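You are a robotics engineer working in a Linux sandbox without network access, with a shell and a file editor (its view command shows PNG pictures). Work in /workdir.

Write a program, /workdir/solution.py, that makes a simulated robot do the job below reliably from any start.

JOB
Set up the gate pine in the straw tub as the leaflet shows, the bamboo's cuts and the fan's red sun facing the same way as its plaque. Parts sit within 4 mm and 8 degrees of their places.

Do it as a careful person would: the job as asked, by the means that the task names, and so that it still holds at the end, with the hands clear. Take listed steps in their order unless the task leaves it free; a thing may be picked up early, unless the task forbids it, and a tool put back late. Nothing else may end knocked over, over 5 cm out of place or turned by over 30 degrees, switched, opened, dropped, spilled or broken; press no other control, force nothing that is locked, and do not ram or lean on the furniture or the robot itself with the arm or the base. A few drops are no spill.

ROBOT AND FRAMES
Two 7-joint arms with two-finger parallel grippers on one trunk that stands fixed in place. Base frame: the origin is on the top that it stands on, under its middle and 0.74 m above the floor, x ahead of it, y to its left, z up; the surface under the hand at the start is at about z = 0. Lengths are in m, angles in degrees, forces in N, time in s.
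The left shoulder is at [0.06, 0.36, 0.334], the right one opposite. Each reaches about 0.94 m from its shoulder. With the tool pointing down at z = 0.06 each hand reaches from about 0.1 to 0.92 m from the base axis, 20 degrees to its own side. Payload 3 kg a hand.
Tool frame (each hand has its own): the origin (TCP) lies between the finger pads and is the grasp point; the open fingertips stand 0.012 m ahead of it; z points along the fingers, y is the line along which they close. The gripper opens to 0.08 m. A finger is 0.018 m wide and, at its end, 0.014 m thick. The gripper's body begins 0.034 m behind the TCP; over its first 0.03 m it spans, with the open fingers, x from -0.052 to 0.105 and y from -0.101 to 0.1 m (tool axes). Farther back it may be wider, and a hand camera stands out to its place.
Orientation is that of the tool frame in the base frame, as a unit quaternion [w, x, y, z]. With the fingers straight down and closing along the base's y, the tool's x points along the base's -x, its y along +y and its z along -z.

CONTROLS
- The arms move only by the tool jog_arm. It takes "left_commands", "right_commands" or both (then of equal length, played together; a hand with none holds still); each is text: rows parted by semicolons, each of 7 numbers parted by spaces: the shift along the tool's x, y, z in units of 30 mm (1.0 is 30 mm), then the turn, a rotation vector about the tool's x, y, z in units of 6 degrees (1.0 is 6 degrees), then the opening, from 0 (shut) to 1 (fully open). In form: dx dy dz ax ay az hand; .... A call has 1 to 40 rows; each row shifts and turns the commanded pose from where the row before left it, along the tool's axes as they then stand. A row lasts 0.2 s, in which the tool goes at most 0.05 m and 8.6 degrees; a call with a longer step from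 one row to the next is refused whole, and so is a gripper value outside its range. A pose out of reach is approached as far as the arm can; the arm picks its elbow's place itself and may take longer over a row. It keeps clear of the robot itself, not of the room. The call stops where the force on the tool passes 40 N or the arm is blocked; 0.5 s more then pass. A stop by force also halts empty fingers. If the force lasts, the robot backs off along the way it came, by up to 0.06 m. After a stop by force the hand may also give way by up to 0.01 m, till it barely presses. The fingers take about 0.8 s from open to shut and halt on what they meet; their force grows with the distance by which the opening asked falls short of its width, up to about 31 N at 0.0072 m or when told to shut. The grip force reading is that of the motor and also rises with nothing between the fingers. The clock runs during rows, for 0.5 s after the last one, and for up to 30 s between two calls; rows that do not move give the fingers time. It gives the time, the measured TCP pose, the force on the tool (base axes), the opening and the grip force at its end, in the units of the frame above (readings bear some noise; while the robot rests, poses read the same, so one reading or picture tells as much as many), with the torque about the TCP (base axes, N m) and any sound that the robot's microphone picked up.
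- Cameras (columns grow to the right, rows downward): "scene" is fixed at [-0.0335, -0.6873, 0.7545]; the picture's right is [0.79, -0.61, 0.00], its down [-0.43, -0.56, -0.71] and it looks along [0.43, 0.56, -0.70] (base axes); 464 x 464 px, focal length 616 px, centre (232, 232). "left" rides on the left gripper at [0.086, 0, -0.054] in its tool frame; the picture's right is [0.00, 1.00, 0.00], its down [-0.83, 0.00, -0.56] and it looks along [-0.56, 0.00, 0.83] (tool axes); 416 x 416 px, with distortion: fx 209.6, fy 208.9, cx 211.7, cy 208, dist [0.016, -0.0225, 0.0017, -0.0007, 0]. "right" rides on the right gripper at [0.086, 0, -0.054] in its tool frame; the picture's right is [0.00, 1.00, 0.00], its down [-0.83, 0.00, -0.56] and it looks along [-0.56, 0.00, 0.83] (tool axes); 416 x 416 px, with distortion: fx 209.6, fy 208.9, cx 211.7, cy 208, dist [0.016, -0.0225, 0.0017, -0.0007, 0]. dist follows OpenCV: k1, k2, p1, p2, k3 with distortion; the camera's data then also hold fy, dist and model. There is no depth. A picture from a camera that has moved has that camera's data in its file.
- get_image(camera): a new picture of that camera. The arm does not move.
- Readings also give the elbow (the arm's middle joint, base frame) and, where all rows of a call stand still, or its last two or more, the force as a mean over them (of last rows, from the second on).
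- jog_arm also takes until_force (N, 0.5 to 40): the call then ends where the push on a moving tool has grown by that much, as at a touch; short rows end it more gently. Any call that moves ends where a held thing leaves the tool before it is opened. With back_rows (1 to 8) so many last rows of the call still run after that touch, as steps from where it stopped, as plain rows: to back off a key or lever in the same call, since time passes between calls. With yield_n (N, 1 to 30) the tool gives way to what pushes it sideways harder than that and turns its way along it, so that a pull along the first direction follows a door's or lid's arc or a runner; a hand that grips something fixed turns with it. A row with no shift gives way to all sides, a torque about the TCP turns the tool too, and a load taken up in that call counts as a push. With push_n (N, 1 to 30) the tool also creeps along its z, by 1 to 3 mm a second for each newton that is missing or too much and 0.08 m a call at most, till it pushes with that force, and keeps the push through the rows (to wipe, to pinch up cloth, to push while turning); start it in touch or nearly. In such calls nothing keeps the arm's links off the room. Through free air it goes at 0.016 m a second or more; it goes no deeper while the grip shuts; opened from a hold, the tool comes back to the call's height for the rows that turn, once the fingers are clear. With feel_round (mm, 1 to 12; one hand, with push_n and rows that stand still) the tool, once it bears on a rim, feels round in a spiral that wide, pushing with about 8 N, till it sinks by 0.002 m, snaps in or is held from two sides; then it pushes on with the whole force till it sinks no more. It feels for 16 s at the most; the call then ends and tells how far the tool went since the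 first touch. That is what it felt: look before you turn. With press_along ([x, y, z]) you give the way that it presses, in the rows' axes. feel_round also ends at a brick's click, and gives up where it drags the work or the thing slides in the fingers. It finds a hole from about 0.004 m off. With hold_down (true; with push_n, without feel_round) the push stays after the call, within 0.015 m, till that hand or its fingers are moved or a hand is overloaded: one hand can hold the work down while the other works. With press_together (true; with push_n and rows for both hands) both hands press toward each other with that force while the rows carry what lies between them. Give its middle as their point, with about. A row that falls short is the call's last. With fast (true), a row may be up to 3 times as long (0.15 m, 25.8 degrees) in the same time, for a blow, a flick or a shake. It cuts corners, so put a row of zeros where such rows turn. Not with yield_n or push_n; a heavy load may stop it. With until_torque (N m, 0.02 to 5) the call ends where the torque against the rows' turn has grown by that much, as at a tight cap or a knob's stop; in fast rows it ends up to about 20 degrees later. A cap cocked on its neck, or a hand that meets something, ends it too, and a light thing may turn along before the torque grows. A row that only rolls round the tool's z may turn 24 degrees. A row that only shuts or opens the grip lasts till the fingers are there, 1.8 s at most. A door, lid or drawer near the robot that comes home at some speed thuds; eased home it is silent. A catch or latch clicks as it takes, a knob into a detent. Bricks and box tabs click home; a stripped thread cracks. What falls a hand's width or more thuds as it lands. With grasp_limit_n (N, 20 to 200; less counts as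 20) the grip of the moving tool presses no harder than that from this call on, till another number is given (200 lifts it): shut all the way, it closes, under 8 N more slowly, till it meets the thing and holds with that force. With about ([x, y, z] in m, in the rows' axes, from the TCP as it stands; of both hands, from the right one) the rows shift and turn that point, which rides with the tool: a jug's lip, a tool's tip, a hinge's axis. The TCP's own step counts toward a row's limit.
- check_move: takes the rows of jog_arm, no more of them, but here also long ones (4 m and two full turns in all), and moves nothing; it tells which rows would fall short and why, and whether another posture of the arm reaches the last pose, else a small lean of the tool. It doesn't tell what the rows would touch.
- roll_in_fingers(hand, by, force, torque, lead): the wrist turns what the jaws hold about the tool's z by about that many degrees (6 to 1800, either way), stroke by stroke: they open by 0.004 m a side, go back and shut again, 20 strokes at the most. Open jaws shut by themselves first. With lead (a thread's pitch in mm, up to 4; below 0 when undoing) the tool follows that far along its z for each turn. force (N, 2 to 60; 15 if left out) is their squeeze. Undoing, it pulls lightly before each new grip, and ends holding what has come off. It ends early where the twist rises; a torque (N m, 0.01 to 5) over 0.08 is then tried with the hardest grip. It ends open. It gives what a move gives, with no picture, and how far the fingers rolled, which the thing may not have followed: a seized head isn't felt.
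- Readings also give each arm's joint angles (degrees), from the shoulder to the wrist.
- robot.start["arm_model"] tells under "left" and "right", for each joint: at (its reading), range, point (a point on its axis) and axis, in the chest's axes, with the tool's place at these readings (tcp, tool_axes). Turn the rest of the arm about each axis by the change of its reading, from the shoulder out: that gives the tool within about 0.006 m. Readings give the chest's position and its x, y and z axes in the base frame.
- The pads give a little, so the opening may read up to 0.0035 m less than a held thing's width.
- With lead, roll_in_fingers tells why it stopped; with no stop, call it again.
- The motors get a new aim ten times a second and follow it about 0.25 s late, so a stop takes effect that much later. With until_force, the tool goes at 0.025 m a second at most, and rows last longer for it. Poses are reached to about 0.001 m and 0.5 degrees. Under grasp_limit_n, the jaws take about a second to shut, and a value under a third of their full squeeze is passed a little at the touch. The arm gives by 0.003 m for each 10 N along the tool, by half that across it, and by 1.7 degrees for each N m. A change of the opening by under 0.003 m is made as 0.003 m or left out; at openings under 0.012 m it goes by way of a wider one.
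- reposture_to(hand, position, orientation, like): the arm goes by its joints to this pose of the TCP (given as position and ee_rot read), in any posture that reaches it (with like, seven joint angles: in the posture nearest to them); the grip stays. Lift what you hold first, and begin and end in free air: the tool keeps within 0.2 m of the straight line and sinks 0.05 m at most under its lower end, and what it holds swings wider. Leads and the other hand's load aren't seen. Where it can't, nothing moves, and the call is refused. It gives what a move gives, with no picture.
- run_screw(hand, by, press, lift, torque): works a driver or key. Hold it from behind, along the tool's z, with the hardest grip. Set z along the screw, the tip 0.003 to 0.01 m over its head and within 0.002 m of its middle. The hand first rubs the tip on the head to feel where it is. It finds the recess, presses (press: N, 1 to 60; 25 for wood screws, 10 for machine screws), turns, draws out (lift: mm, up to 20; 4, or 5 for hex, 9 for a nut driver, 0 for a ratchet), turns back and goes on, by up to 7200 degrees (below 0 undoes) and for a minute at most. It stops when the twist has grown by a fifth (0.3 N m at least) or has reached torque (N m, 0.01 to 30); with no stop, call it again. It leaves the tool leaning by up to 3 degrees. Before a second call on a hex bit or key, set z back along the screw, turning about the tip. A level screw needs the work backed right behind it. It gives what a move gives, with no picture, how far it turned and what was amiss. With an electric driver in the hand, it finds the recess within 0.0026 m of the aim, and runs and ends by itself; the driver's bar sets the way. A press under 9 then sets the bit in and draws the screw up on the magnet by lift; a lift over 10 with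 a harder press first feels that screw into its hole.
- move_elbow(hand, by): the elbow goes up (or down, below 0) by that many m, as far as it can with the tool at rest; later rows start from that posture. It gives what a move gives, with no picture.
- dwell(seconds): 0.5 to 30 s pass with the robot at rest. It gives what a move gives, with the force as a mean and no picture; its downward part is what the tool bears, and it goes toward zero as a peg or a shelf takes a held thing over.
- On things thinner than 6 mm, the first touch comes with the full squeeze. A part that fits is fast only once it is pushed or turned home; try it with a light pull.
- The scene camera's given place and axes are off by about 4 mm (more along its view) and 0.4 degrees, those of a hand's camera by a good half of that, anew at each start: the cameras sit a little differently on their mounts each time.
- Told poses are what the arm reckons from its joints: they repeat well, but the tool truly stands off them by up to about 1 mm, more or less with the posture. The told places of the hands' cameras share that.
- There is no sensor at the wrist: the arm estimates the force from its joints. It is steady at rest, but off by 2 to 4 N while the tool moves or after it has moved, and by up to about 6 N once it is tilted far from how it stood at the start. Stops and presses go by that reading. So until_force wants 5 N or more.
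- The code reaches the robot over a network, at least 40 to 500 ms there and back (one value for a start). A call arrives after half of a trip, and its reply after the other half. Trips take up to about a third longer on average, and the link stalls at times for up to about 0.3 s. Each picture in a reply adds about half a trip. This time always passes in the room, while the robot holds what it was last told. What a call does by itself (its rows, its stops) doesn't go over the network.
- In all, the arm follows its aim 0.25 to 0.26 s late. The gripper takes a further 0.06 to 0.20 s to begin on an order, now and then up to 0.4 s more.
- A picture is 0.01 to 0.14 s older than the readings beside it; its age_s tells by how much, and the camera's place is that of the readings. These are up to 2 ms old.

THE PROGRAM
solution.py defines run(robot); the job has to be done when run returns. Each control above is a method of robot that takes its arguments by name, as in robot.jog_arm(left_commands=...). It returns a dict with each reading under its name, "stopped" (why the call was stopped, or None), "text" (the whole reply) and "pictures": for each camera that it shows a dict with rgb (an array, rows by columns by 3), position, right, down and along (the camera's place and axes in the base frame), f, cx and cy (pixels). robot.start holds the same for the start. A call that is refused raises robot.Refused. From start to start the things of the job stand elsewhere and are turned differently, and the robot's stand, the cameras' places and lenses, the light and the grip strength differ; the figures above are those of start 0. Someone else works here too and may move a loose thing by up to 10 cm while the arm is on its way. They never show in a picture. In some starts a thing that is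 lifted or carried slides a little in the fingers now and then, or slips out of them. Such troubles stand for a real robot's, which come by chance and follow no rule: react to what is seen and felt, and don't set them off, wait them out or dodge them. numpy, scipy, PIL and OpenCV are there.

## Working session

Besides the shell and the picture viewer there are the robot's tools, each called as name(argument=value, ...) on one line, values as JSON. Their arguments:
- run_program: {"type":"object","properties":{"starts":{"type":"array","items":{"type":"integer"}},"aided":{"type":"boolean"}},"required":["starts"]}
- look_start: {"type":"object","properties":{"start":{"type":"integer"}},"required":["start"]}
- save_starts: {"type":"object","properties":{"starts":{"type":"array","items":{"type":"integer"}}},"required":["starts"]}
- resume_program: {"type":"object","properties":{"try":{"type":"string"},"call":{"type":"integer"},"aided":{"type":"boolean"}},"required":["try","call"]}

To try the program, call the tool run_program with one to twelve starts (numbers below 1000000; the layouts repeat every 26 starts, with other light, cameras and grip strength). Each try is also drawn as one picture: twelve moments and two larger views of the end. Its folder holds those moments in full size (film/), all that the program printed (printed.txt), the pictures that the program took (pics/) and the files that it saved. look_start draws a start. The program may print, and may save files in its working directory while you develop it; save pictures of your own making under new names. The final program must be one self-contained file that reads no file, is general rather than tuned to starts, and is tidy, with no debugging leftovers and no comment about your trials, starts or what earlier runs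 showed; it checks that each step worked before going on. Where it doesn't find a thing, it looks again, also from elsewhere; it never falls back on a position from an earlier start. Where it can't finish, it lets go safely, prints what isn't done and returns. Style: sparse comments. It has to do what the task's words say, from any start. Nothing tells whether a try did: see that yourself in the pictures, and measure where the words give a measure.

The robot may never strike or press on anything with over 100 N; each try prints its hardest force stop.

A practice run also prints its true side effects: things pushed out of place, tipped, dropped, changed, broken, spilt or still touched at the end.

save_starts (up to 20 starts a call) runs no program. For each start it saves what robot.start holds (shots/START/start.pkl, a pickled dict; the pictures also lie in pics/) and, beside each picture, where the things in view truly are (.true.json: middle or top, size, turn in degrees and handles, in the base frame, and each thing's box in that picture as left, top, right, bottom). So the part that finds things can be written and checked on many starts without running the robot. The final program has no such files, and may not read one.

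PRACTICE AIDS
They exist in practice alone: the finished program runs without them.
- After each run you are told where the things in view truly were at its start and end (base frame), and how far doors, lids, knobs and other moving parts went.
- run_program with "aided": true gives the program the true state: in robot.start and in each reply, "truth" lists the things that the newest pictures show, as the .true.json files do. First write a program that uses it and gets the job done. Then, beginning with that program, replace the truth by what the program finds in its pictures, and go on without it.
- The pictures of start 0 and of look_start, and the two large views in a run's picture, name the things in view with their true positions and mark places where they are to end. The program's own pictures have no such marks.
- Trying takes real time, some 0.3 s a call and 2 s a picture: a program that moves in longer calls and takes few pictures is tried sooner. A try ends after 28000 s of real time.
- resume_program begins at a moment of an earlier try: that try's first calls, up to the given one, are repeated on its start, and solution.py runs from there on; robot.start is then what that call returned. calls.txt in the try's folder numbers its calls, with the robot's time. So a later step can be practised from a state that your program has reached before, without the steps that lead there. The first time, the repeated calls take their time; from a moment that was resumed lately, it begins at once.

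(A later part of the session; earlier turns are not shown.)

```bash
cd /workdir && cat src/d_vision.py
```

```text
# ---------------------------------------------------------------- how the things look

# Ranges of hue, saturation and brightness, and how well plain black passes for the colour.
COLOURS = {"red": ((-6, 9), (0.5, 2), (0, 300), 0.3),
           "clay": ((9, 18), (0.48, 0.75), (15, 200), 0),
           "bark": ((16, 27), (0.3, 0.65), (0, 160), 0.5),
           "wood": ((24, 33), (0.24, 0.58), (20, 300), 0),
           "straw": ((34, 46), (0.4, 0.8), (25, 300), 0),
           "cream": ((35, 62), (0.09, 0.37), (85, 300), 0),
           "bamboo": ((58, 98), (0.28, 0.7), (0, 300), 0.3),
           "leaf": ((98, 128), (0.26, 0.7), (0, 300), 0.4),
           "purple": ((-80, -22), (0.26, 0.8), (0, 300), 0.5),
           "paper": ((-180, 180), (-1, 0.09), (165, 300), 0),
           "grey": ((-180, 180), (-1, 0.13), (25, 300), 0)}

# Bits of outline. Each lies off its centre by the radii, square to its tangent and to the line of sight,
# and counts only where that direction has a share of more than "least" along "face",
# and the line of sight one of less than "steep" along the thing's z.
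Marks = namedtuple("Marks", "colour centre tangent radii face least width sharp steep")


def marks(colour, centre, tangent, radii=0.0, face=0.0, least=-1.0, width=0.012, sharp=1.0):
    n = len(centre)
    vectors = [np.broadcast_to(v, (n, 3)) for v in (centre, unit(tangent), np.add(radii, 1e-6), face)]
    return Marks(np.full(n, colour), *vectors, *(np.broadcast_to(v, n) for v in (least, width, sharp, 2.0)))


def joined(*groups):
    return Marks(*map(np.concatenate, zip(*groups)))


def both_ways(some):
    return joined(some, some._replace(tangent=-some.tangent))


def along(points):
    return np.roll(points, -1, 0) - np.roll(points, 1, 0)


def tube(colour, radius, low, high, step, **more):
    centres = np.linspace(low, high, int((high - low) / step) + 1)[:, None] * Z
    return both_ways(marks(colour, centres, Z, radius, width=radius, **more))


def blob(colour, height, radius, half, sharp=0.25):
    k = np.arange(30)
    ways = rot(2, 2.4 * k) @ rot(1, np.arccos(1 - (k + 0.5) / 15)) @ Z
    return marks(colour, 0 * ways + height * Z, ways, [radius, radius, half], sharp=sharp)


def rim(colour, points, up, tangents=None, **more):
    """The border of a flat face, which lies to the left of the points."""
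    tangents = along(points) if tangents is None else tangents
    return marks(colour, points, tangents, face=unit(np.cross(tangents, up)), least=0.22, **more)


def ridge(colour, points, one, other, **more):
    """The edge between two faces with these normals, while the one shows and the other is hidden."""
    face = unit(one + other)
    return marks(colour, points, np.cross(one, other), face=face, least=(face * one).sum(-1), **more)


def polygon(corners, step):
    """Points on the sides, and the sides' directions."""
    corners = np.array(corners, float)
    points, tangents = [], []
    for a, b in zip(corners, np.roll(corners, -1, 0)):
        n = int(length(b - a) / step) + 1
        points += list(a + (np.arange(n)[:, None] + 0.5) / n * (b - a))
        tangents += [unit(b - a)] * n
    return np.array(points), np.array(tangents)


def rectangle(x0, x1, y0, y1, step):
    return polygon([(x0, y0, 0), (x1, y0, 0), (x1, y1, 0), (x0, y1, 0)], step)


def stem_marks(colour, top):
    return joined(tube(colour, STEM_RADIUS - 0.0006, 0.007, top - 0.003, 0.005),
                  both_ways(ridge(colour, circle(0.003, n=8), circle(1, n=8), -Z, width=0.004)))


def pole_marks(whole):
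    outward, slope = circle(1, n=28), CUT_HEIGHT / POLE_RADIUS / 2
    cut, bore = (r * (outward + slope * outward[:, 1:2] * Z) + (whole - CUT_HEIGHT / 2) * Z for r in (POLE_RADIUS, BORE_RADIUS))
    up = unit(np.array([0, -slope, 1]))
    sides = tube("bamboo", POLE_RADIUS, 0.008, whole - 0.012, 0.009, face=Y)
    return joined(sides._replace(least=1 - 2 * (whole - sides.centre[:, 2]) / CUT_HEIGHT),
                  both_ways(ridge("bamboo", circle(POLE_RADIUS - 0.0015, n=16), circle(1, n=16), -Z)),
                  rim("cream", cut, up, width=0.002), rim("cream", bore[::-1], up, width=0.002),
                  ridge("bamboo", cut, outward, up, width=0.005))


def fan_marks():
    arc = rot(1, np.linspace(43, -43, 5) * DEG) @ (0.044 * Z) + 0.081 * Z
    points, tangents = polygon([(0.004, 0, 0.085), *arc, (-0.004, 0, 0.085)], 0.007)
    outward = np.cross(tangents, -Y)
    sun = circle(0.0095, n=24) @ rot(0, 90 * DEG).T + [0, -BLADE / 2, 0.11]
    faces = rim("red", sun, -Y, width=0.005), rim("straw", sun * [-0.6, -1, 1], Y, width=0.003, sharp=0.0)
    edges = [ridge("straw", (points + side * BLADE / 2)[:-2], outward[:-2], side, width=0.003) for side in (Y, -Y)]
    return joined(stem_marks("red", FAN_STEM), *faces, both_ways(joined(*edges)))


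def tub_marks():
    holes = [hole + circle(BIG_HOLE, n=16) if name in POLES else hole + circle(SMALL_HOLE, n=12)
             for name, hole in HOLES.items() if name != "ring"]
    return joined(rim("cream", circle(0.089, TUB_TOP, 30), Z, sharp=0.1),
                  *(rim("cream", hole[::-1], Z, width=0.005) for hole in holes))


def block_marks(solid):
    x, y, z = solid.half
    points, tangents = rectangle(-x, x, -y, y, 0.016)
    outward = np.cross(tangents, Z)
    return joined(both_ways(ridge("wood", points + 2 * z * Z, outward, Z)), ridge("wood", points, outward, -Z, sharp=0.5))


def marks_of(kind):
    if kind in POLES:
        return pole_marks(POLES[kind])
    if kind in SPRIGS:
        stem, whole, radius = SPRIGS[kind]
        head = blob(token_of(kind)[0], (stem + whole) / 2, radius - 0.0005, (whole - stem) / 2)
        stalk = stem_marks("bamboo" if kind == "cabbage" else "bark", stem)
        below = (stem + whole) / 2 - stalk.centre[:, 2]
        return joined(stalk._replace(steep=np.sqrt(np.maximum(1 - (radius / below) ** 2, 0))), head)
    if kind == "ring":
        rope = circle(RING_RADIUS, n=32)
        return both_ways(marks("straw", rope, along(rope), ROPE_RADIUS, width=0.004))
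    if kind == "leaflet":
        points, tangents = rectangle(-0.21, 0.21, 0, 0.297, 0.025)
        R = axes(LEAFLET_FACE)
        return rim("paper", apply(LEAFLET_FACE, points), R[:, 2], tangents @ R.T, width=0.007)
    if kind == "corner":
        points, tangents = rectangle(-0.7, 0, -1.2, 0, 0.03)
        keep = (points[:, :2] == 0).any(1)
        return rim("grey", points[keep], Z, tangents[keep], width=0.03)
    if kind == "pot":
        return joined(rim("clay", circle(0.08, 0.14, 24), Z), ridge("clay", circle(0.052, 0, 16), circle(1, n=16), -Z))
    if kind == "twine":
        return joined(*(blob("leaf", z, 0.036, 0.022) for z in (0.022, 0.052)))
    return fan_marks() if kind == "fan" else tub_marks() if kind == "tub" else block_marks(solids_of(kind)[0])


def token_of(kind):
    """A point of the thing that shows a telling colour from all sides."""
    if kind in POLES:
        return "bamboo", POLES[kind] / 2 * Z
    if kind in SPRIGS:
        return {"pine": "leaf", "berry": "red", "cabbage": "leaf purple"}[kind], sum(SPRIGS[kind][:2]) / 2 * Z
    colour, point = {"ring": ("straw", RING_RADIUS * X), "fan": ("straw", 0.105 * Z), "tub": ("cream", TUB_TOP * Z),
                     "leaflet": ("paper", (0, -0.04, 0.1)), "corner": ("grey", (-0.05, -0.05, 0)),
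                     "pot": ("clay", 0.07 * Z), "twine": ("leaf", 0.036 * Z)}.get(kind, ("wood", 0.04 * Z))
    return colour, np.array(point)


# ---------------------------------------------------------------- pictures

def band(value, span, soft):
    return np.clip(np.minimum(value - span[0], span[1] - value) / soft + 1, 0, 1)


def sample(image, u, v):
    u, v = (np.ascontiguousarray(c, np.float32).reshape(len(c), -1) for c in (u, v))
    return cv2.remap(image, u, v, cv2.INTER_LINEAR, borderMode=cv2.BORDER_REPLICATE)


def grey_gain(rgb):
    """Gains for the three colours that make the table grey."""
    smooth = cv2.blur(rgb[:len(rgb) * 2 // 3].astype(np.float32), (5, 5)).reshape(-1, 3) + 4
    smooth = smooth[(smooth[:, 1] > 50) & (smooth[:, 1] < 200)]
    casts, cast = np.log(smooth / smooth[:, 1:2]), np.zeros(3)
    for reach in (0.35, 0.2, 0.1, 0.06, 0.04):
        apart = length(casts - cast)
        cast = casts[apart <= max(reach, apart.min())].mean(0)
    return np.exp(-cast)


class Shot:
    """A picture from a hand's camera, and what of the robot was in the way."""

    def __init__(self, picture, arm, robot_solids, things):
        self.arm, self.things, self.drift = arm, things, np.eye(4)
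        self.told = pose(picture["position"], np.c_[picture["right"], picture["down"], picture["along"]])
        self.f = picture["f"]
        self.lens = np.array([[self.f, 0, picture["cx"]], [0, picture.get("fy", self.f), picture["cy"]], [0, 0, 1]])
        self.size = picture["rgb"].shape[1::-1]
        maps = cv2.initUndistortRectifyMap(self.lens, np.array(picture.get("dist", [0.0] * 5)), None, self.lens,
                                           self.size, cv2.CV_32FC1)
        rgb = cv2.remap(picture["rgb"].astype(np.float32), *maps, cv2.INTER_CUBIC, borderMode=cv2.BORDER_REPLICATE)
        rgb = np.clip(rgb, 0, 255)
        self.rgb = cv2.GaussianBlur((rgb * arm.gain ** (1 - (rgb / 255) ** 4)).astype(np.float32), (0, 0), 0.6)
        u, v = np.meshgrid(*(np.arange(0.5, n, 2) for n in self.size))
        self.rays = unit(np.stack([u, v, np.ones_like(u)], -1) @ np.linalg.inv(self.lens).T).astype(np.float32)
        self.shades, self.depths = {}, {}
        apart = [s for s in robot_solids if distance(self.eye, [s], 0.02) > 0.005]
        self.robot_depth = self.depth = self.depth_of(apart)
        self.robot_depth[[0, -1]] = self.robot_depth[:, [0, -1]] = 0

    @property
    def camera(self):
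        return self.told @ self.arm.eye @ self.drift

    @property
    def eye(self):
        return place(self.camera)

    def shade(self, colours):
        """For each pixel, how well it passes for one of the colours."""
        if colours not in self.shades:
            r, g, b = cv2.split(self.rgb)
            across, up, bright = r - (g + b) / 2, 0.866 * (g - b), self.rgb.max(-1)
            hue, chroma = np.arctan2(up, across) / DEG, np.hypot(across, up)
            fits = []
            for hues, saturations, brightness, black in map(COLOURS.get, colours.split()):
                fits += [band(hue, hues, 4 + 90 / (chroma + 2)) * band(chroma / (bright + 10), saturations, 0.07)
                         * band(bright, brightness, 25), black * band(bright, (-1, 9), 9)]
            self.shades[colours] = np.max(fits, axis=0).astype(np.float32)
        return self.shades[colours]

    def depth_of(self, solids):
        """At half the resolution, the distance to the first of the solids."""
        rays = self.rays.reshape(-1, 3)
        out = np.full(len(rays), 9, np.float32)
        for s in solids:
            local = (inverse(s.pose) @ self.camera).astype(np.float32)
            eye, far, reach = place(local), length(place(local)), length(s.half) + 0.003
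            live = np.flatnonzero(rays @ (-eye @ axes(local)) > (np.sqrt(far ** 2 - reach ** 2) if far > reach else -9))
            ways, t = axes(local) @ rays[live].T, np.full(len(live), max(far - reach, 0.005), np.float32)
            last = np.full(len(live), 9.0)
            for _ in range(30):
                d = solid_distance(s, eye[:, None] + ways * t)
                hit = d < 0.001
                out[live[hit]] = np.minimum(out[live[hit]], (t + d)[hit])
                on = ~hit & (d < last)
                live, ways, t, last = live[on], ways[:, on], (t + d)[on], d[on]
                if not len(live):
                    break
        return out.reshape(self.rays.shape[:2])

    def look_for(self, thing, alone=False):
        """Notes what hides the thing. Alone, it is also taken as hidden wherever a thing of its colour stands."""
        self.depth = self.robot_depth
        for other in self.things:
            if other is thing or other.lost or other.kind == "corner":
                continue
            if other not in self.depths or abs(self.depths[other][0] - other.pose).max() > 0.002:
                self.depths[other] = other.pose, self.depth_of(other.solids())
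            depth = self.depths[other][1]
            alike = alone and thing.colour.startswith(other.colour)
            self.depth = np.minimum(self.depth, np.where(depth < 9, 0, depth) if alike else depth)

    def pixels(self, seen):
        """Column and row of points in the camera's frame."""
        z = np.maximum(seen[..., 2], 1e-3)
        return self.lens[0, 0] * seen[..., 0] / z + self.lens[0, 2], self.lens[1, 1] * seen[..., 1] / z + self.lens[1, 2]

    def shows(self, seen):
        u, v = (np.clip(c / 2, 0, n - 1).astype(int) for c, n in zip(self.pixels(seen), self.depth.shape[::-1]))
        return (length(seen) < self.depth[v, u] + 0.002) & (seen[..., 2] > 0.02)

    def shades_at(self, colours, seen):
        """Shades at points that are given along the second axis for these colours."""
        u, v = self.pixels(seen)
        out = np.zeros(u.shape, np.float32)
        for name in np.unique(colours):
            some = colours == name
            out[:, some] = sample(self.shade(name), u[:, some], v[:, some])
        return out

    def outline(self, some, poses):
        """In the camera's frame: the marks' points and outward directions, and which of them can be seen."""
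        T = (inverse(self.camera) @ poses).astype(np.float32)
        centre, tangent, radii, face = (v.astype(np.float32) for v in some[1:5])
        sight = centre - place(inverse(T)).astype(np.float32)[..., None, :]
        outward = unit(np.cross(sight, tangent))
        points = apply(T, centre + radii * unit(radii * outward))
        valid = ((outward * face).sum(-1) > some.least) & (-sight[..., 2] < some.steep * length(sight)) & self.shows(points)
        return points, outward @ flip(axes(T)), valid


# ---------------------------------------------------------------- fitting

def agreement(some, poses, shots, blur):
    """For each pose, the sum of how well the marks lie on a border of their colour, and how many were in sight."""
    total, count = 0.0, 0.0
    spread = 0.3 + 0.7 * (np.arange(len(some.least)) * 0.618 % 1)
    for shot in shots:
        points, outward, valid = shot.outline(some, poses)
        step = np.maximum(blur * spread, 1.6 * points[..., 2] / shot.f).astype(np.float32)
        inside = shot.shades_at(some.colour, points - np.minimum(step, some.width)[..., None] * outward)
        outside = shot.shades_at(some.colour, points + step[..., None] * outward)
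        total = total + (valid * inside * (1 - 0.7 * outside)).sum(-1)
        count = count + valid.sum(-1)
    return total, count


def nudged(poses, pivots, change):
    """The poses shifted, and turned about the pivots, in their own axes."""
    return poses @ pose(pivots + change[..., :3], to_matrix(change[..., 3:])) @ pose(-pivots)


def scores(thing, poses, shots, blur):
    total, count = agreement(thing.marks, poses, shots, blur)
    return total - 0.3 * count


def lookalikes(thing, T, shot, n):
    """Poses in which the thing looks much the same in the picture as at T."""
    sight = unit(place(inverse(T) @ shot.camera) - thing.token)
    shift, turn = RNG.normal(size=(2, n, 1))
    return nudged(T, RNG.choice(thing.marks.centre, n), np.c_[0.012 * shift * sight, 0.25 * turn * unit(np.cross(sight, Z))])


def anneal(thing, shots, poses, spread, bonus=lambda poses: 0.0):
    """Breeds from the poses that agree best, in ever finer steps from the spread down; the best pose and its score."""
    size = max(length(np.ptp(thing.marks.centre, axis=0)), 0.05)
    turns = np.array([1.5, 1.5, 6 if thing.kind in POLES or thing.kind == "fan" else 2.5]) / size
    for shot in shots:
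        shot.look_for(thing, alone=True)
    for k, step in enumerate(np.geomspace(spread, 0.0012, 13)):
        score = scores(thing, poses, shots, 0.002 + step) + bonus(poses)
        order = np.argsort(-score)[:20]
        best = poses[order[0]], score[order[0]]
        change = RNG.normal(size=(220, 6)) * np.r_[1, 1, 1, turns] * step * thing.freedom
        change *= (RNG.random((220, 6)) < 0.5) * np.exp(RNG.normal(-0.3, 0.7, (220, 1)))
        poses = np.vstack([poses[order], nudged(poses[RNG.choice(order, 220)], RNG.choice(thing.marks.centre, 220), change)])
        if k % 3 == 1 and thing.loose:
            poses = np.vstack([poses, *(lookalikes(thing, best[0], shot, 750 // len(shots)) for shot in shots)])
        if k % 3 == 2:
            swings = nudged(best[0], thing.token, RNG.normal(size=(400, 6)) * [0.001, 0.001, 0.001, 0.4, 0.4, 0])
            slides = best[0] @ pose(np.linspace(-0.15, 0.15, 0 if thing.loose else 60)[:, None] * X)
            poses = np.vstack([poses, slides, swings if thing.round else best[0] @ spin(np.arange(4, 360, 4) * DEG)])
    return best


def find_edges(thing, shot, reach):
    """The likeliest edge within so many pixels of each mark: the marks' centres and radii, the normals of the planes
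    through the camera and the edges, and weights."""
    shot.look_for(thing)
    points, outward, valid = shot.outline(thing.marks, thing.pose)
    some, points, outward = Marks(*(v[valid] for v in thing.marks)), points[valid], outward[valid]
    if not valid.any():
        return points, np.zeros(0), points, np.zeros(0)
    offsets = np.arange(-reach - 2, reach + 2.1, 0.5)
    pixel = length(points) / shot.f
    line = points + offsets[:, None, None] * pixel[:, None] * outward
    tone, shade = sample(shot.rgb, *shot.pixels(line)), shot.shades_at(some.colour, line)
    slope = length(tone[4:] - tone[:-4])
    before, here, after = slope[1:-3], slope[2:-2], slope[3:-1]
    merit = (here >= before) * (here >= after) * here / (here + 14 + 0.15 * tone[4:-4].mean(-1))
    merit *= (0.1 + np.maximum(shade[:-8], shade[1:-7])) * (1 - 0.6 * shade[8:])
    best = (merit * np.exp(-(offsets[4:-4, None] / reach) ** 2 / 2)).argmax(0), np.arange(len(points))
    bend = np.maximum(2 * here[best] - before[best] - after[best], 1e-6)
    offset = offsets[4:-4][best[0]] + np.clip((after[best] - before[best]) / bend / 4, -0.25, 0.25)
    sight = unit(points + (offset * pixel)[:, None] * outward)
    planes = unit(outward - (outward * sight).sum(-1, keepdims=True) * sight)
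    radii = ((points - apply(inverse(shot.camera) @ thing.pose, some.centre)) * outward).sum(-1)
    return some.centre, radii, planes, some.sharp * merit[best]


def adjust(things, shots, reaches=(5, 3, 2), arms=()):
    """Puts the things' outlines on their edges. Each shot may have drifted a little, and the cameras of the given arms
    may sit differently on their hands. Gives the covariance of each thing's pose, in its own axes."""
    priors = [np.repeat([0.005, 0.08], 3) * thing.freedom + 1e-7 for thing in things]
    priors += [np.repeat([0.0005, 0.0015], 3)] * len(shots) + [np.repeat([0.003, 0.005], 3)] * len(arms)
    block = {key: slice(6 * k, 6 * k + 6) for k, key in enumerate([*things, *shots, *arms])}
    prior = np.concatenate(priors)
    for reach in reaches:
        rows, offs, weights = [], [], []
        for thing, shot in itertools.product(things, shots):
            centres, radii, planes, weight = find_edges(thing, shot, reach)
            T = inverse(shot.camera) @ thing.pose
            seen, turned = apply(T, centres), planes @ axes(T)
            row = np.zeros((len(seen), len(prior)))
            row[:, block[thing]] = np.c_[turned, np.cross(centres, turned)]
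            for key in {shot, shot.arm} & set(block):
                row[:, block[key]] = -np.c_[planes, np.cross(seen, planes)]
            scale = shot.f / length(seen)
            rows.append(scale[:, None] * row)
            offs.append(scale * ((seen * planes).sum(-1) + radii))
            weights.append(weight)
        J, offs, weights = map(np.concatenate, (rows, offs, weights))
        past = np.zeros(len(prior))
        for key, T in [(shot, shot.drift) for shot in shots] + [(arm, arm.eye) for arm in arms]:
            past[block[key]] = np.r_[place(T), to_vector(axes(T))]
        x = np.zeros(len(prior))
        for _ in range(8):
            w = 3 * weights / (1 + ((offs + J @ x) / (0.6 * reach)) ** 2) ** 2
            doubt = np.linalg.inv(J.T @ (w[:, None] * J) + np.diag(prior ** -2.0))
            x = -doubt @ (J.T @ (w * offs) + past / prior ** 2)
        for keys, name in ((things, "pose"), (shots, "drift"), (arms, "eye")):
            for key in keys:
                setattr(key, name, nudged(getattr(key, name), 0 * Z, x[block[key]]))
    return [doubt[block[thing], block[thing]] for thing in things]


def tally(thing, shots, where=None):
    """The agreement of the thing where it is taken to be, or at the given pose."""
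    for shot in shots:
        shot.look_for(thing)
    total, count = agreement(thing.marks, (thing.pose if where is None else where)[None], shots, 0.005)
    return total[0], count[0]


def quality(thing, shots, where=None, if_hidden=0.0):
    """From 0 to 1: how well the thing shows."""
    total, count = tally(thing, shots, where)
    return (total + 6 * if_hidden) / (count + 6)


def token_places(thing, shots, count):
    """The places over the table from which the thing's telling colour shows best."""
    heights = np.arange(0.006, 0.14, 0.012) if thing.loose else [thing.token[2]]
    grid = np.stack(np.meshgrid(np.arange(-0.14, 0.86, 0.007), np.arange(-0.85, 0.92, 0.007), heights), -1)
    grid = grid.reshape(len(grid), -1, 3).astype(np.float32)
    votes = 0.0
    for shot in shots:
        shot.look_for(thing, alone=True)
        seen = apply(inverse(shot.camera).astype(np.float32), grid)
        shade = cv2.GaussianBlur(shot.shade(thing.colour), (0, 0), 1.2 if thing.loose else 7)
        votes = votes + shot.shows(seen) * (sample(shade, *shot.pixels(seen)) - 0.35)
    votes, grid = votes.ravel(), grid.reshape(-1, 3)
    votes, grid = votes[votes > 0.15], grid[votes > 0.15]
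    out = []
    while len(votes) and len(out) < count:
        out.append(grid[votes.argmax()])
        far = length(grid - out[-1]) > (0.05 if thing.loose else 0.1)
        votes, grid = votes[far], grid[far]
    return out


def seek(thing, shots, solids):
    """The best pose and score of the thing anywhere on the table, turned any way and clear of the solids."""
    balls = balls_of(thing.shape)[::2]

    def resting(poses):
        if not thing.loose:
            return np.zeros(len(poses))
        low = (apply(poses, balls[:, :3])[..., 2] - balls[:, 3]).min(-1)
        sunk = -np.minimum(low, gap(poses, balls, solids))
        return -2000 * np.maximum(sunk - 0.004, 0) - 300 * np.maximum(low - 0.08, 0) - 100 * np.maximum(low - 0.004, 0)

    best, n = (None, 0.0), 4000
    for point in token_places(thing, shots, 5 if thing.loose else 3):
        R = rot(2, RNG.uniform(-np.pi, np.pi, n))
        scatter = RNG.normal(size=(n, 3)) * [0.04, 0.04, 0]
        if thing.kind == "leaflet":  # it stands more or less facing the robot
            R, scatter = rot(2, RNG.normal(-np.pi / 2, 0.25, n)), scatter * [1.2, 3, 0]
        elif thing.loose:
            level = (thing.kind != "ring") * np.pi / 2 + RNG.normal(0, 0.1, n)
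            R = R @ rot(0, np.where(RNG.random(n) < 0.3, level, np.arccos(RNG.uniform(-1, 1, n)))) @ rot(2, RNG.uniform(0, 7, n))
            scatter = RNG.normal(size=(n, 3)) * ([0.02, 0.02, 0.004] if thing.kind in POLES else 0.004)
        seeds = pose(point + scatter, R) @ pose(-thing.token)
        seeds = seeds[np.argsort(-resting(seeds).clip(max=-2), kind="stable")[:1200]]
        best = max(best, anneal(thing, shots, seeds, 0.006 if thing.loose else 0.015, resting), key=lambda b: b[1])
    return best


def standing_on(feet):
    return (pose(feet[:, None]) @ TURNS).reshape(-1, 4, 4)


def seek_standing(thing, shots, feet):
    """The best pose and score of the thing upright on one of the points."""
    def firm(poses):
        off = length(place(poses)[:, None] - feet).min(1)
        return -(off / 0.003) ** 2 - (angle_between(poses[:, :3, 2], Z) / (3 * DEG)) ** 2

    return anneal(thing, shots, standing_on(feet), 0.003, firm)


def seek_slid(thing, shot, n=2500):
    """The best pose of the thing if it was pushed over the table."""
    points = thing.marks.centre[::9]
    heights, middle = apply(thing.pose, points)[:, 2], apply(thing.pose, points).mean(0)
    slides = pose(middle + RNG.uniform(-0.11, 0.11, (n, 3)) * [1, 1, 0], rot(2, RNG.normal(0, 0.2, n))) @ pose(-middle)
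    return anneal(thing, [shot], slides @ thing.pose, 0.008,
                  lambda poses: -2000 * abs(apply(poses, points)[..., 2] - heights).max(-1))[0]


def departure(thing, poses, start):
    """How far the thing's outline gets from where it is at the start pose."""
    if thing.kind == "ring":
        return length(place(poses) - place(start)) + RING_RADIUS * length(poses[..., :3, 2] - start[:3, 2])
    points = thing.marks.centre[::7] * ([0, 0, 1] if thing.round else 1)
    return length(apply(poses, points) - apply(start, points)).max(-1)


def refit(thing, shots, *families):
    """Looks for the thing near where it is taken to be, and from each family of poses."""
    def likely(poses):
        return -1.5 * np.log(1 + (departure(thing, poses, start) / 0.004) ** 2)

    start = thing.pose
    change = RNG.normal(size=(300, 6)) * np.repeat([0.003, 0.04], 3) * thing.freedom
    near = np.vstack([start[None], nudged(start, thing.token, change)])
    best = max((anneal(thing, shots, seeds, 0.004, likely) for seeds in (near, *families)), key=lambda fit: fit[1])[0]
    thing.pose = best @ spin(-heading(inverse(start) @ best)) if thing.round else best


def slips(part, tool, n=1500):
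    """Poses that a held part may have taken between the fingers."""
    change = RNG.normal(size=(n, 6)) * [0.009, 0.002, 0.009, 0.3, 0.45, 0.3] * (RNG.random((n, 6)) < 0.45)
    poses = nudged(tool, 0 * Z, change) @ inverse(tool) @ part.pose
    return poses @ pose(RNG.normal(0, 0.012, (n, 1)) * (RNG.random((n, 1)) < 0.3) * Z)
```

```bash
cd /workdir && cat src/e_cell.py src/e_look.py
```

```text
# ---------------------------------------------------------------- moving

class Cell:
    """The robot, what it knows of the table, and safe moves among those things."""

    def __init__(self, robot):
        self.robot = robot
        self.left, self.right = self.arms = [Arm(name, robot.start) for name in ("left", "right")]
        self.things = [Thing(kind) for kind in KINDS]
        self.tub = self.the("tub")
        scene = robot.start["pictures"]["scene"]["position"]
        self.fixed = [TABLE, rod(scene - 0.03 * Z, scene + 0.08 * Z, 0.05)] + POST
        self.body = POST + self.left.base + self.right.base
        self.unseen = UNSEEN

    def the(self, kind):
        return next(thing for thing in self.things if thing.kind == kind)

    def other(self, arm):
        return self.right if arm is self.left else self.left

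    def holder(self, part):
        return next((arm for arm in self.arms if arm.held is part), None)

    def surroundings(self, skip=()):
        return self.fixed + self.unseen + [s for thing in self.things if thing not in skip for s in thing.solids()]

    def obstacles(self, arm, skip=(), partner=None):
        """All that the arm must keep clear of, the table first, with the other arm as it stands or in a given posture."""
        other = self.other(arm)
        body = other.solids() + other.reserved if partner is None else other.solids(partner, OPEN)
        return self.surroundings([*skip, arm.held]) + other.guard + body

    def carried(self, arm):
        """The balls of the hand and of what it holds."""
        held = moved(inverse(arm.grip), arm.held.shape) if arm.held else []
        return balls_of(hand_solids(arm.width) + held)

    def note(self, reply):
        for arm in self.arms:
            arm.read(reply)
            if arm.held:
                arm.held.pose = arm.tool @ inverse(arm.grip)
        for arm in self.arms:
            if arm.held and arm.width < EMPTY:
                part, arm.held = arm.held, None
                part.pose, part.lost = shifted(part.pose, -part.bottom() * Z), True
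                raise Trouble(f"the {part.kind} slipped out of the {arm.name} hand")
        return reply["stopped"]

    def play(self, arm, rows, **options):
        text = ";".join(" ".join(f"{v:.4f}" for v in [*row, arm.opening]) for row in rows)
        try:
            return self.note(self.robot.jog_arm(**{arm.name + "_commands": text}, **options))
        except self.robot.Refused as refusal:
            raise Trouble(f"the {arm.name} arm refused a move: {refusal}")

    def jog(self, arm, tools, step=0.015, turn=4 * DEG, **options):
        """Straight moves through the tool poses; gives the reason if the arm was stopped."""
        rows, last = [], arm.tool
        for goal in tools:
            for T in between(last, goal, step, turn):
                D = inverse(last) @ T
                rows.append([*place(D) / 0.03, *to_vector(axes(D)) / (6 * DEG)])
                last = T
        for k in range(0, len(rows), 40):
            stopped = self.play(arm, rows[k:k + 40], **options)
            if stopped:
                return stopped
        return None

    def glide(self, arm, tools, **options):
        """A jog that has to get there."""
        stopped = self.jog(arm, tools, **options)
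        if length(place(arm.tool) - place(tools[-1])) > 0.004:
            arm.failed.append(arm.q)
            raise Trouble(f"the {arm.name} arm did not get through: {stopped or 'out of reach'}")

    def set_fingers(self, arm, width):
        arm.opening = float(np.clip(width / OPEN, 0, 1))
        self.play(arm, np.zeros((2, 6)))

    def hop(self, arm, q, splits=3):
        T = arm.frames(q)[7]
        x, y, z, w = Rotation.from_matrix(axes(T)).as_quat().tolist()
        try:
            reply = self.robot.reposture_to(hand=arm.name, position=place(T).tolist(),
                                            orientation=[w, x, y, z], like=(q / DEG).tolist())
        except self.robot.Refused as refusal:
            if not splits:
                raise Blocked(f"the {arm.name} arm refused a move: {refusal}")
            self.hop(arm, (arm.q + q) / 2, splits - 1)
            return self.hop(arm, q, splits - 1)
        stopped = self.note(reply)
        if stopped or length(place(arm.tool) - place(T)) > 0.01:
            raise Trouble(f"the {arm.name} arm was stopped on its way: {stopped}")

    def hops(self, arm, start, goal):
        """Splits a joint move until the tool stays near the straight line in each piece."""
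        t = np.linspace(0, 1, 15)[:, None]
        p = place(arm.frames(start + t * (goal - start))[7])
        stray, sink = length(p - (p[0] + t * (p[-1] - p[0]))).max(), min(p[0, 2], p[-1, 2]) - p[:, 2].min()
        if stray < 0.12 and sink < 0.025 and abs(goal - start).max() < 170 * DEG:
            return [goal]
        middle = (start + goal) / 2
        return self.hops(arm, start, middle) + self.hops(arm, middle, goal)

    def straight_out(self, arm, q, balls, solids):
        """A short straight move from the posture to where there is more room: its tool pose and posture."""
        T, room = arm.frames(q)[7], arm.room(q[None], balls, solids)[0]
        if room > 0.04:
            return None, q
        ways = unit(np.array([Z, -T[:3, 2], Z - T[:3, 2], 0.5 * Z + X, 0.5 * Z - X, 0.5 * Z + Y, 0.5 * Z - Y]))
        tools = shifted(T, np.arange(0.01, 0.101, 0.01)[:, None, None] * ways)
        path, good = arm.follow(np.tile(q, (len(ways), 1)), tools, each=True)
        rooms = np.where(good, arm.room(path, balls, solids), -1)
        clear = np.minimum.accumulate(rooms) > room - 0.002
        gain = np.where(clear, np.minimum(rooms, 0.042) - 0.05 * length(place(tools) - place(T)), -1)
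        best = np.unravel_index(gain.argmax(), gain.shape)
        return (tools[best], path[best]) if gain[best] > room + 0.004 else (None, q)

    def follow_path(self, arm, goal, balls, solids):
        """Whether the arm got to the posture by a clear path; it halts if it takes another posture than planned."""
        path = joint_path(arm, arm.q, goal, balls, solids, 0.03) or joint_path(arm, arm.q, goal, balls, solids, 0.014)
        if path is None:
            raise Blocked(f"no clear way for the {arm.name} arm")
        corners = [q for a, b in zip([arm.q] + path, path) for q in self.hops(arm, a, b)]
        for q in corners:
            arm.trail.append(arm.q)
            self.hop(arm, q)
            if q is not corners[-1] and joint_distance(arm.q, q) > 0.2:
                return False
        return True

    def travel(self, arm, goal):
        """To a posture: straight out of any narrow place, by the joints through free air, and straight in."""
        if joint_distance(arm.q, goal) < 0.01:
            return
        balls, solids = self.carried(arm), self.obstacles(arm)
        out = self.straight_out(arm, arm.q, balls, solids)[0]
        into, end = self.straight_out(arm, goal, balls, solids)
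        if out is not None:
            self.jog(arm, [out])
        with arm.trying(goal):
            if not any(self.follow_path(arm, end, balls, solids) for _ in range(4)):
                raise Blocked(f"the {arm.name} arm keeps leaving its path")
        if into is not None:
            self.glide(arm, [arm.frames(goal)[7]])

    def rest(self, *arms):
        for arm in arms:
            if joint_distance(arm.q, REST) > 0.15:
                try:
                    self.travel(arm, REST)
                except Blocked:
                    self.travel(self.other(arm), REST)
                    self.travel(arm, REST)
            if not arm.held and arm.opening < 1:
                self.set_fingers(arm, OPEN)

    def nearest_posture(self, arm, tools, cost=0.0, margin=0.03, like=None):
        """Of the postures with room to spare at these tool poses, the one that is cheapest to go to, and its price."""
        solids, balls = self.obstacles(arm), self.carried(arm)
        keep = np.flatnonzero(gap(tools, balls, solids) > margin)
        q, index = arm.postures(tools[keep], (14 if len(keep) > 20 else 5) * DEG)
        price = np.broadcast_to(cost, len(tools))[keep[index]] + arm.price(q)
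        price += 0.7 * joint_distance(q, arm.q if like is None else like)
        order = np.argsort(price)
        for k in range(0, min(len(order), 3000), 150):
            some = order[k:k + 150]
            good = np.flatnonzero(arm.room(q[some], balls, solids) > margin * 0.8)
            if len(good):
                return q[some[good[0]]], price[some[good[0]]]
        return None, np.inf


# ---------------------------------------------------------------- looking

CAMERA = pose((0.086, 0, -0.054), np.c_[Y, unit(np.array([-0.827, 0, -0.562])), unit(np.array([-0.562, 0, 0.827]))])
# Views over the left half of the table: the camera's place, what it looks at, its roll.
OVERVIEW = (((0.33, 0.24, 0.48), (0.22, 0.22, 0), 180), ((0.38, 0.33, 0.5), (0.42, 0.33, 0), 0),
            ((0.4, 0.33, 0.45), (0.58, 0.45, 0), 0), ((0.45, 0.07, 0.5), (0.43, 0.05, 0), 0))
MISSING, CLEAR = 0.25, 0.36


def aimed(at, target, roll):
    """Tool poses that put the hand's camera at a place and the target above the fingers in its picture."""
    along = unit(target - at)
    level = unit(np.cross(along, X) + 1e-6 * Y)
    R = np.stack([level, np.cross(along, level), along], -1) @ rot(2, roll) @ rot(0, -10 * DEG)
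    return pose(at, R) @ inverse(CAMERA)


def landmarks(thing):
    """Points of a thing that a good view shows."""
    kind = thing.kind
    if kind == "tub":
        points = np.array([hole for name, hole in HOLES.items() if name != "ring"])
    elif kind == "ring":
        points = circle(RING_RADIUS, n=8)
    else:
        whole = POLES[kind] if kind in POLES else FAN_LENGTH if kind == "fan" else SPRIGS[kind][1]
        points = np.array([0, 0.05, 0.15, 0.3, 0.5, 0.75, 0.85, 0.97])[:, None] * whole * Z
    return apply(thing.pose, points)


def in_sight(eyes, points, solids):
    """For each eye, the share of the points that nothing hides."""
    way = eyes[:, None] - points
    reach = np.minimum(np.arange(0.012, 0.36, 0.008), length(way)[..., None] - 0.01)
    ray = points[:, None] + unit(way)[:, :, None] * reach[..., None]
    return (distance(ray, solids, 0.004).min(-1) > 0.002).mean(-1)


class Viewer(Cell):
    def view(self, arm, thing, before):
        """A posture from which the arm's camera sees the thing well, from another side than before; its price."""
        points, axis, flat = landmarks(thing), thing.pose[:3, 2], thing.kind in ("tub", "ring")
        other, others = self.other(arm), [t for t in self.things if t is not thing and not t.lost]
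        buried = distance(points, [s for t in others for s in t.solids()], 0.01) < -0.002
        points = points if buried.all() else points[~buried]
        target = (points.min(0) + points.max(0)) / 2
        reach = max(0.15, 1.7 * length(points - target).max())
        up, around, far = product((-10, 8, 24, 40, 56, 72), range(0, 360, 15), (1, 1.3, 1.7)).T
        ways = rot(2, around * DEG) @ rot(1, -up * DEG) @ X
        eyes = target + reach * far[:, None] * ways
        alike = ("bamboo", "leaf", "wood") if thing.kind in SPRIGS else ("bamboo", "leaf")
        confusing = [s for t in others if t.colour in alike for s in t.solids()]
        cost = 18 - 14 * in_sight(eyes, points, self.surroundings([thing]) + other.base + other.solids())
        cost += 3 * (far - 1) + 2 * (up < 20) + 40 * np.maximum(0.1 - eyes[:, 0], 0)
        cost -= 4 * in_sight(2 * target - eyes, points, confusing)
        along = abs(ways @ axis)
        cost += 10 * np.maximum(0.75 - along, 0) if flat else np.interp(along, (0.7, 0.87, 1), (0, 1.7, 10))
        if (thing.kind in POLES or thing.kind == "fan") and not before:
            cost += 4 * np.maximum(0.6 + ways @ thing.pose[:3, 1], 0)
        for shot in before:
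            sights = [v if flat else v - (v @ axis)[..., None] * axis for v in (ways, shot.eye - target)]
            cost += 10 / len(before) * np.maximum(0.85 - np.sin(angle_between(*sights)), 0)
            cost += 15 * np.maximum(0.5 - angle_between(ways, shot.eye - target), 0)
        cost[gap(pose(eyes), np.array([[0, 0, 0, 0.02]]), self.obstacles(arm)) < 0.03] = np.inf
        order = np.argsort(cost)[:np.isfinite(cost).sum()]
        for some in np.split(order, [50, 130]):
            pick, roll = product(some, range(0, 360, 30)).reshape(-1, 2).T
            pick = pick.astype(int)
            tools = aimed(eyes[pick], target, roll * DEG)
            seen = apply(inverse(tools @ CAMERA), points)
            u, v = seen[..., 0] / seen[..., 2], seen[..., 1] / seen[..., 2]
            outside = ((abs(u) > 0.85) | (v < -0.85) | (v > np.where(abs(u) < 0.2, 0.6, 0.22))).mean(-1)
            q, price = self.nearest_posture(arm, tools, cost[pick] + 14 * outside)
            if q is not None:
                return q, price
        return None, np.inf

    def riders(self, base):
        """The parts that stand in, or lie on, a tub or stand."""
        if base.loose or base.pose is None:
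            return []
        parts = [t for t in self.things if t.loose and not t.lost and not self.holder(t)]
        return [t for t in parts if distance(np.maximum(place(t.pose) - 0.012 * Z, [-9, -9, 0.01]), base.solids(), 0.01) < 0]

    def shift(self, thing, to):
        for rider in self.riders(thing):
            rider.pose = to @ inverse(thing.pose) @ rider.pose
        thing.pose = to

    def review(self, shot):
        """Follows the things that someone has pushed aside, and gives them."""
        news, fixed = [], [rider for base in self.things for rider in self.riders(base)]
        for thing in self.things:
            if thing.lost or thing.kind == "corner" or thing in fixed or self.holder(thing):
                continue
            was = quality(thing, [shot], if_hidden=1)
            if was < 0.45:
                found = seek_slid(thing, shot)
                gain = np.diff(agreement(thing.marks, np.array([thing.pose, found]), [shot], 0.005)[0])[0]
                better = gain > 20 and quality(thing, [shot], found) > max(0.5, was + 0.2)
                if better and departure(thing, found, thing.pose) > 0.008:
                    self.shift(thing, found)
                    news.append(thing)
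        return news

    def snap(self, arm):
        picture = self.robot.get_image(camera=arm.name)["pictures"][arm.name]
        if arm.gain is None:
            arm.gain = grey_gain(picture["rgb"])
        shot = Shot(picture, arm, self.body + self.left.solids() + self.right.solids(), self.things)
        shot.news = self.review(shot)
        return shot

    def look_at(self, thing, arms, before):
        """One more close picture of the thing, by the arm that is better placed."""
        for _ in range(3):
            q, price, arm = min(((*self.view(arm, thing, before), arm) for arm in arms), key=lambda v: v[1])
            if q is None:
                break
            with suppress(Blocked):
                self.travel(arm, q)
                return self.snap(arm)
        raise Blocked(f"no view of the {thing.kind}")

    def overview(self, scatter):
        """Pictures of the whole table from above."""
        shots, rolls = [], np.arange(-45, 46, 15)
        self.rest(*self.arms)
        for arm in self.arms:
            for at, target, roll in OVERVIEW if not arm.held else ():
                at, target = [at, target] * np.array([1, -arm.side, 1]) + RNG.normal(0, scatter, (2, 3)) * [[1, 1, 0.5], [2, 2, 0]]
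                tools = aimed(np.tile(at, (len(rolls), 1)), target, (roll + rolls) * DEG)
                q = self.nearest_posture(arm, tools, abs(rolls) / 30)[0]
                with suppress(Blocked):
                    if q is not None:
                        self.travel(arm, q)
                        shots.append(self.snap(arm))
            self.rest(arm)
        return shots


# ---------------------------------------------------------------- finding and measuring

class Watcher(Viewer):
    def sockets(self, part):
        """The floors of the holes in which the part may stand."""
        if not part.loose or part.kind == "ring":
            return []
        if part.kind in POLES:
            stand, floors = self.the("pole stand"), POLE_STAND_HOLES
        else:
            stand, floors = self.the("sprig stand"), np.r_[SPRIG_STAND_HOLES, SPRIG_STAND_HOLES * [-1, -1, 1]]
        holes = np.array([hole for name, hole in HOLES.items()
                          if name != "ring" and (name in POLES) == (part.kind in POLES)]) - HOLE_DEPTH * Z
        return [p for base, points in ((stand, floors), (self.tub, holes)) if not base.lost for p in apply(base.pose, points)]

    def find(self, thing, shots):
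        if thing.kind == "corner":
            fits = [anneal(thing, shots, pose(product(np.arange(0.6, 1.0, 0.01), np.arange(0.5, 1.0, 0.01), [0])), 0.006)]
        else:
            known = [t for t in self.things if not t.lost and t.kind != "corner" and t not in self.riders(thing)]
            fits = [seek(thing, shots, [s for t in known for s in t.solids()]) for _ in range(1 if thing.loose else 2)]
        if self.sockets(thing):
            standing, score = seek_standing(thing, shots, np.array(self.sockets(thing)))
            fits.append((standing, score if thing.round else 2 * score))
        was, thing.pose = thing.pose, max(fits, key=lambda fit: fit[1])[0]
        if thing.pose is not None:
            adjust([thing], shots)
            thing.lost = quality(thing, shots) < (0.3 if thing.loose else 0.42)
            if thing.kind == "ring":
                flat = abs(thing.pose[2, 2]) > 0.96 and thing.pose[2, 3] < 0.02
                upright = thing.pose @ pose(R=rot(0, np.pi * (thing.pose[2, 2] < 0)))
                thing.pose = pose(place(upright) * [1, 1, 0]) if flat else upright
            if thing.loose:
                thing.unsink()
        found, thing.pose = thing.pose, was
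        if not thing.lost:
            self.shift(thing, found)
        return not thing.lost

    def search(self, wanted, arms=()):
        """Looks over the table, from new places each time, until the wanted things are found."""
        for scatter in (0, 0.05, 0.08, 0.08):
            if any(thing.lost for thing in wanted):
                shots = self.overview(scatter)
                fixtures = [t for t in self.things if t.lost and not t.loose and self.find(t, shots)]
                if fixtures and arms:
                    adjust(fixtures, shots, arms=arms)
                for part in self.things:
                    if part.lost and part.loose:
                        self.find(part, shots)
        for thing in wanted:
            if thing.lost:
                raise Trouble(f"the {thing.kind} is not to be found")

    def sort_poles(self, shots):
        """Tells the poles in the stand apart by their heights."""
        stand, poles = self.the("pole stand"), [self.the(kind) for kind in POLES]
        for pole in poles:
            pole.lost = True
        adjust([stand], shots)
        fits = [[seek_standing(pole, shots, foot[None]) for foot in apply(stand.pose, POLE_STAND_HOLES)] for pole in poles]
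        order = max(itertools.permutations(range(3)), key=lambda ks: sum(row[k][1] for row, k in zip(fits, ks)))
        for pole, row, k in zip(poles, fits, order):
            pole.pose, pole.lost = row[k][0], False

    def calibrate(self):
        """Learns from the holes of the tub how the cameras sit on the hands."""
        for _ in range(4):
            self.search([self.tub])
            shots = []
            for arm in self.arms:
                own = []
                with suppress(Blocked):
                    for _ in range(3):
                        own.append(self.look_at(self.tub, [arm], own))
                shots += own
                self.rest(arm)
            refit(self.tub, shots)
            adjust([self.tub], shots, (8, 4, 2, 2), self.arms)
            fits = [quality(self.tub, [shot]) for shot in shots]
            if min(fits) > CLEAR and np.mean(fits) > 0.55 and not any(self.tub in shot.news for shot in shots[1:]):
                return
            self.tub.lost = fits[-1] < CLEAR
            for arm in self.arms:
                arm.eye = np.eye(4)

    def survey(self):
        for arm in self.arms:
            self.jog(arm, [shifted(arm.tool, [-0.03, 0, max(0.4 - arm.tool[2, 3], 0)])], step=0.04)
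        with suppress(Trouble):
            self.search([t for t in self.things if t.kind not in ("pot", "twine")], self.arms)
        self.unseen = UNSEEN[1:] if self.the("corner").lost else []
        self.calibrate()
        if sum(t.kind in POLES for t in self.riders(self.the("pole stand"))) > 1:
            shots = []
            for _ in range(2):
                shots.append(self.look_at(self.the("tall pole"), self.arms, shots))
            self.sort_poles(shots)

    def chances(self, part, n=1500):
        """Families of poses into which the part may have got."""
        def scattered(shift, turn):
            return nudged(part.pose, part.token, RNG.normal(size=(n, 6)) * np.repeat([shift, turn], 3))

        holder = self.holder(part)
        along = part.pose @ pose(np.arange(-0.051 if holder else 0, 0.05, 0.003)[:, None] * Z)
        families = [np.vstack([along, slips(part, holder.tool) if holder else scattered(0.008, 0.2)])]
        if part.kind in SPRIGS:
            families += [scattered(0.003, 0.25), scattered(0.001, 1.2)]
        elif not part.round:
            families.append((along[:, None] @ TURNS).reshape(-1, 4, 4))
        feet = [p for p in self.sockets(part) if length((p - place(part.pose))[:2]) < 0.015]
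        return families + ([standing_on(np.array(feet))] if feet and not holder else [])

    def fit(self, part, shots):
        """Fits the part to close pictures, along with the tub if that is near and in sight; whether the result is precise."""
        refit(part, shots, *self.chances(part))
        near = length((place(part.pose) - place(self.tub.pose))[:2]) < 0.12
        both = near and tally(self.tub, shots)[0] > 36
        doubt = np.sqrt(np.diag(adjust([part, self.tub] if both else [part], shots)[0]))
        clear = sum(quality(part, [shot]) > CLEAR for shot in shots if shot.arm.held is not part)
        part.unsink()
        if near and part.kind == "ring" and len(shots) < 3:
            return False
        enough = 0.002 if near and part.kind in SPRIGS and not self.holder(part) else 0.001
        return clear > 1 and doubt[:2].max() < enough and doubt[5] < 1.5 * DEG

    def measure(self, part, arms, own=()):
        """Looks at the part from new sides until its pose is precise; whether it was there."""
        shots, start = [], part.pose
        for _ in range(5):
            try:
                shot = self.look_at(part, arms, shots)
            except Blocked:
                if len(shots) + len(own) < 2:
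                    raise
                self.fit(part, [*shots, *own])
                break
            if part in shot.news or self.tub in shot.news:
                shots, start = [], part.pose
            shots.append(shot)
            if len(shots) > 1:
                if self.fit(part, [*shots, *own]):
                    return True
                if quality(part, shots) < MISSING:
                    part.pose = start
                    if not own:
                        break
        return quality(part, shots) > CLEAR

    def locate(self, part):
        for _ in range(3):
            self.search([self.tub, part])
            self.rest(*self.arms)
            if self.measure(part, self.arms):
                return
            part.lost = True
        raise Trouble(f"the {part.kind} does not show clearly")

    def confirm(self, arm, thing):
        """Makes sure by one picture that the thing is still where it was."""
        shot = self.snap(arm)
        if thing in shot.news or quality(thing, [shot], if_hidden=1) < MISSING:
            thing.lost = thing is self.tub and thing not in shot.news
            raise Trouble(f"the {thing.kind} has moved")
        return shot

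    def regrip(self, holder, was):
        """Takes over the measured pose of the held part; gives by how much it has changed."""
        part = holder.held
        holder.grip, holder.span = inverse(part.pose) @ holder.tool, holder.width + PADS
        return departure(part, part.pose, was)

    def gauge(self, holder):
        """Measures with both cameras how the part sits in the hand."""
        was = holder.held.pose
        self.measure(holder.held, [self.other(holder)], [self.snap(holder)])
        return self.regrip(holder, was)

    def slippage(self, holder):
        """How far the part has plainly shifted in the hand, going by one picture from each camera."""
        part, was = holder.held, holder.held.pose
        shots = [self.snap(arm) for arm in self.arms]
        refit(part, shots, *self.chances(part))
        if quality(part, shots) < max(quality(part, shots, was) + 0.15, CLEAR):
            part.pose = was
        return self.regrip(holder, was)
```

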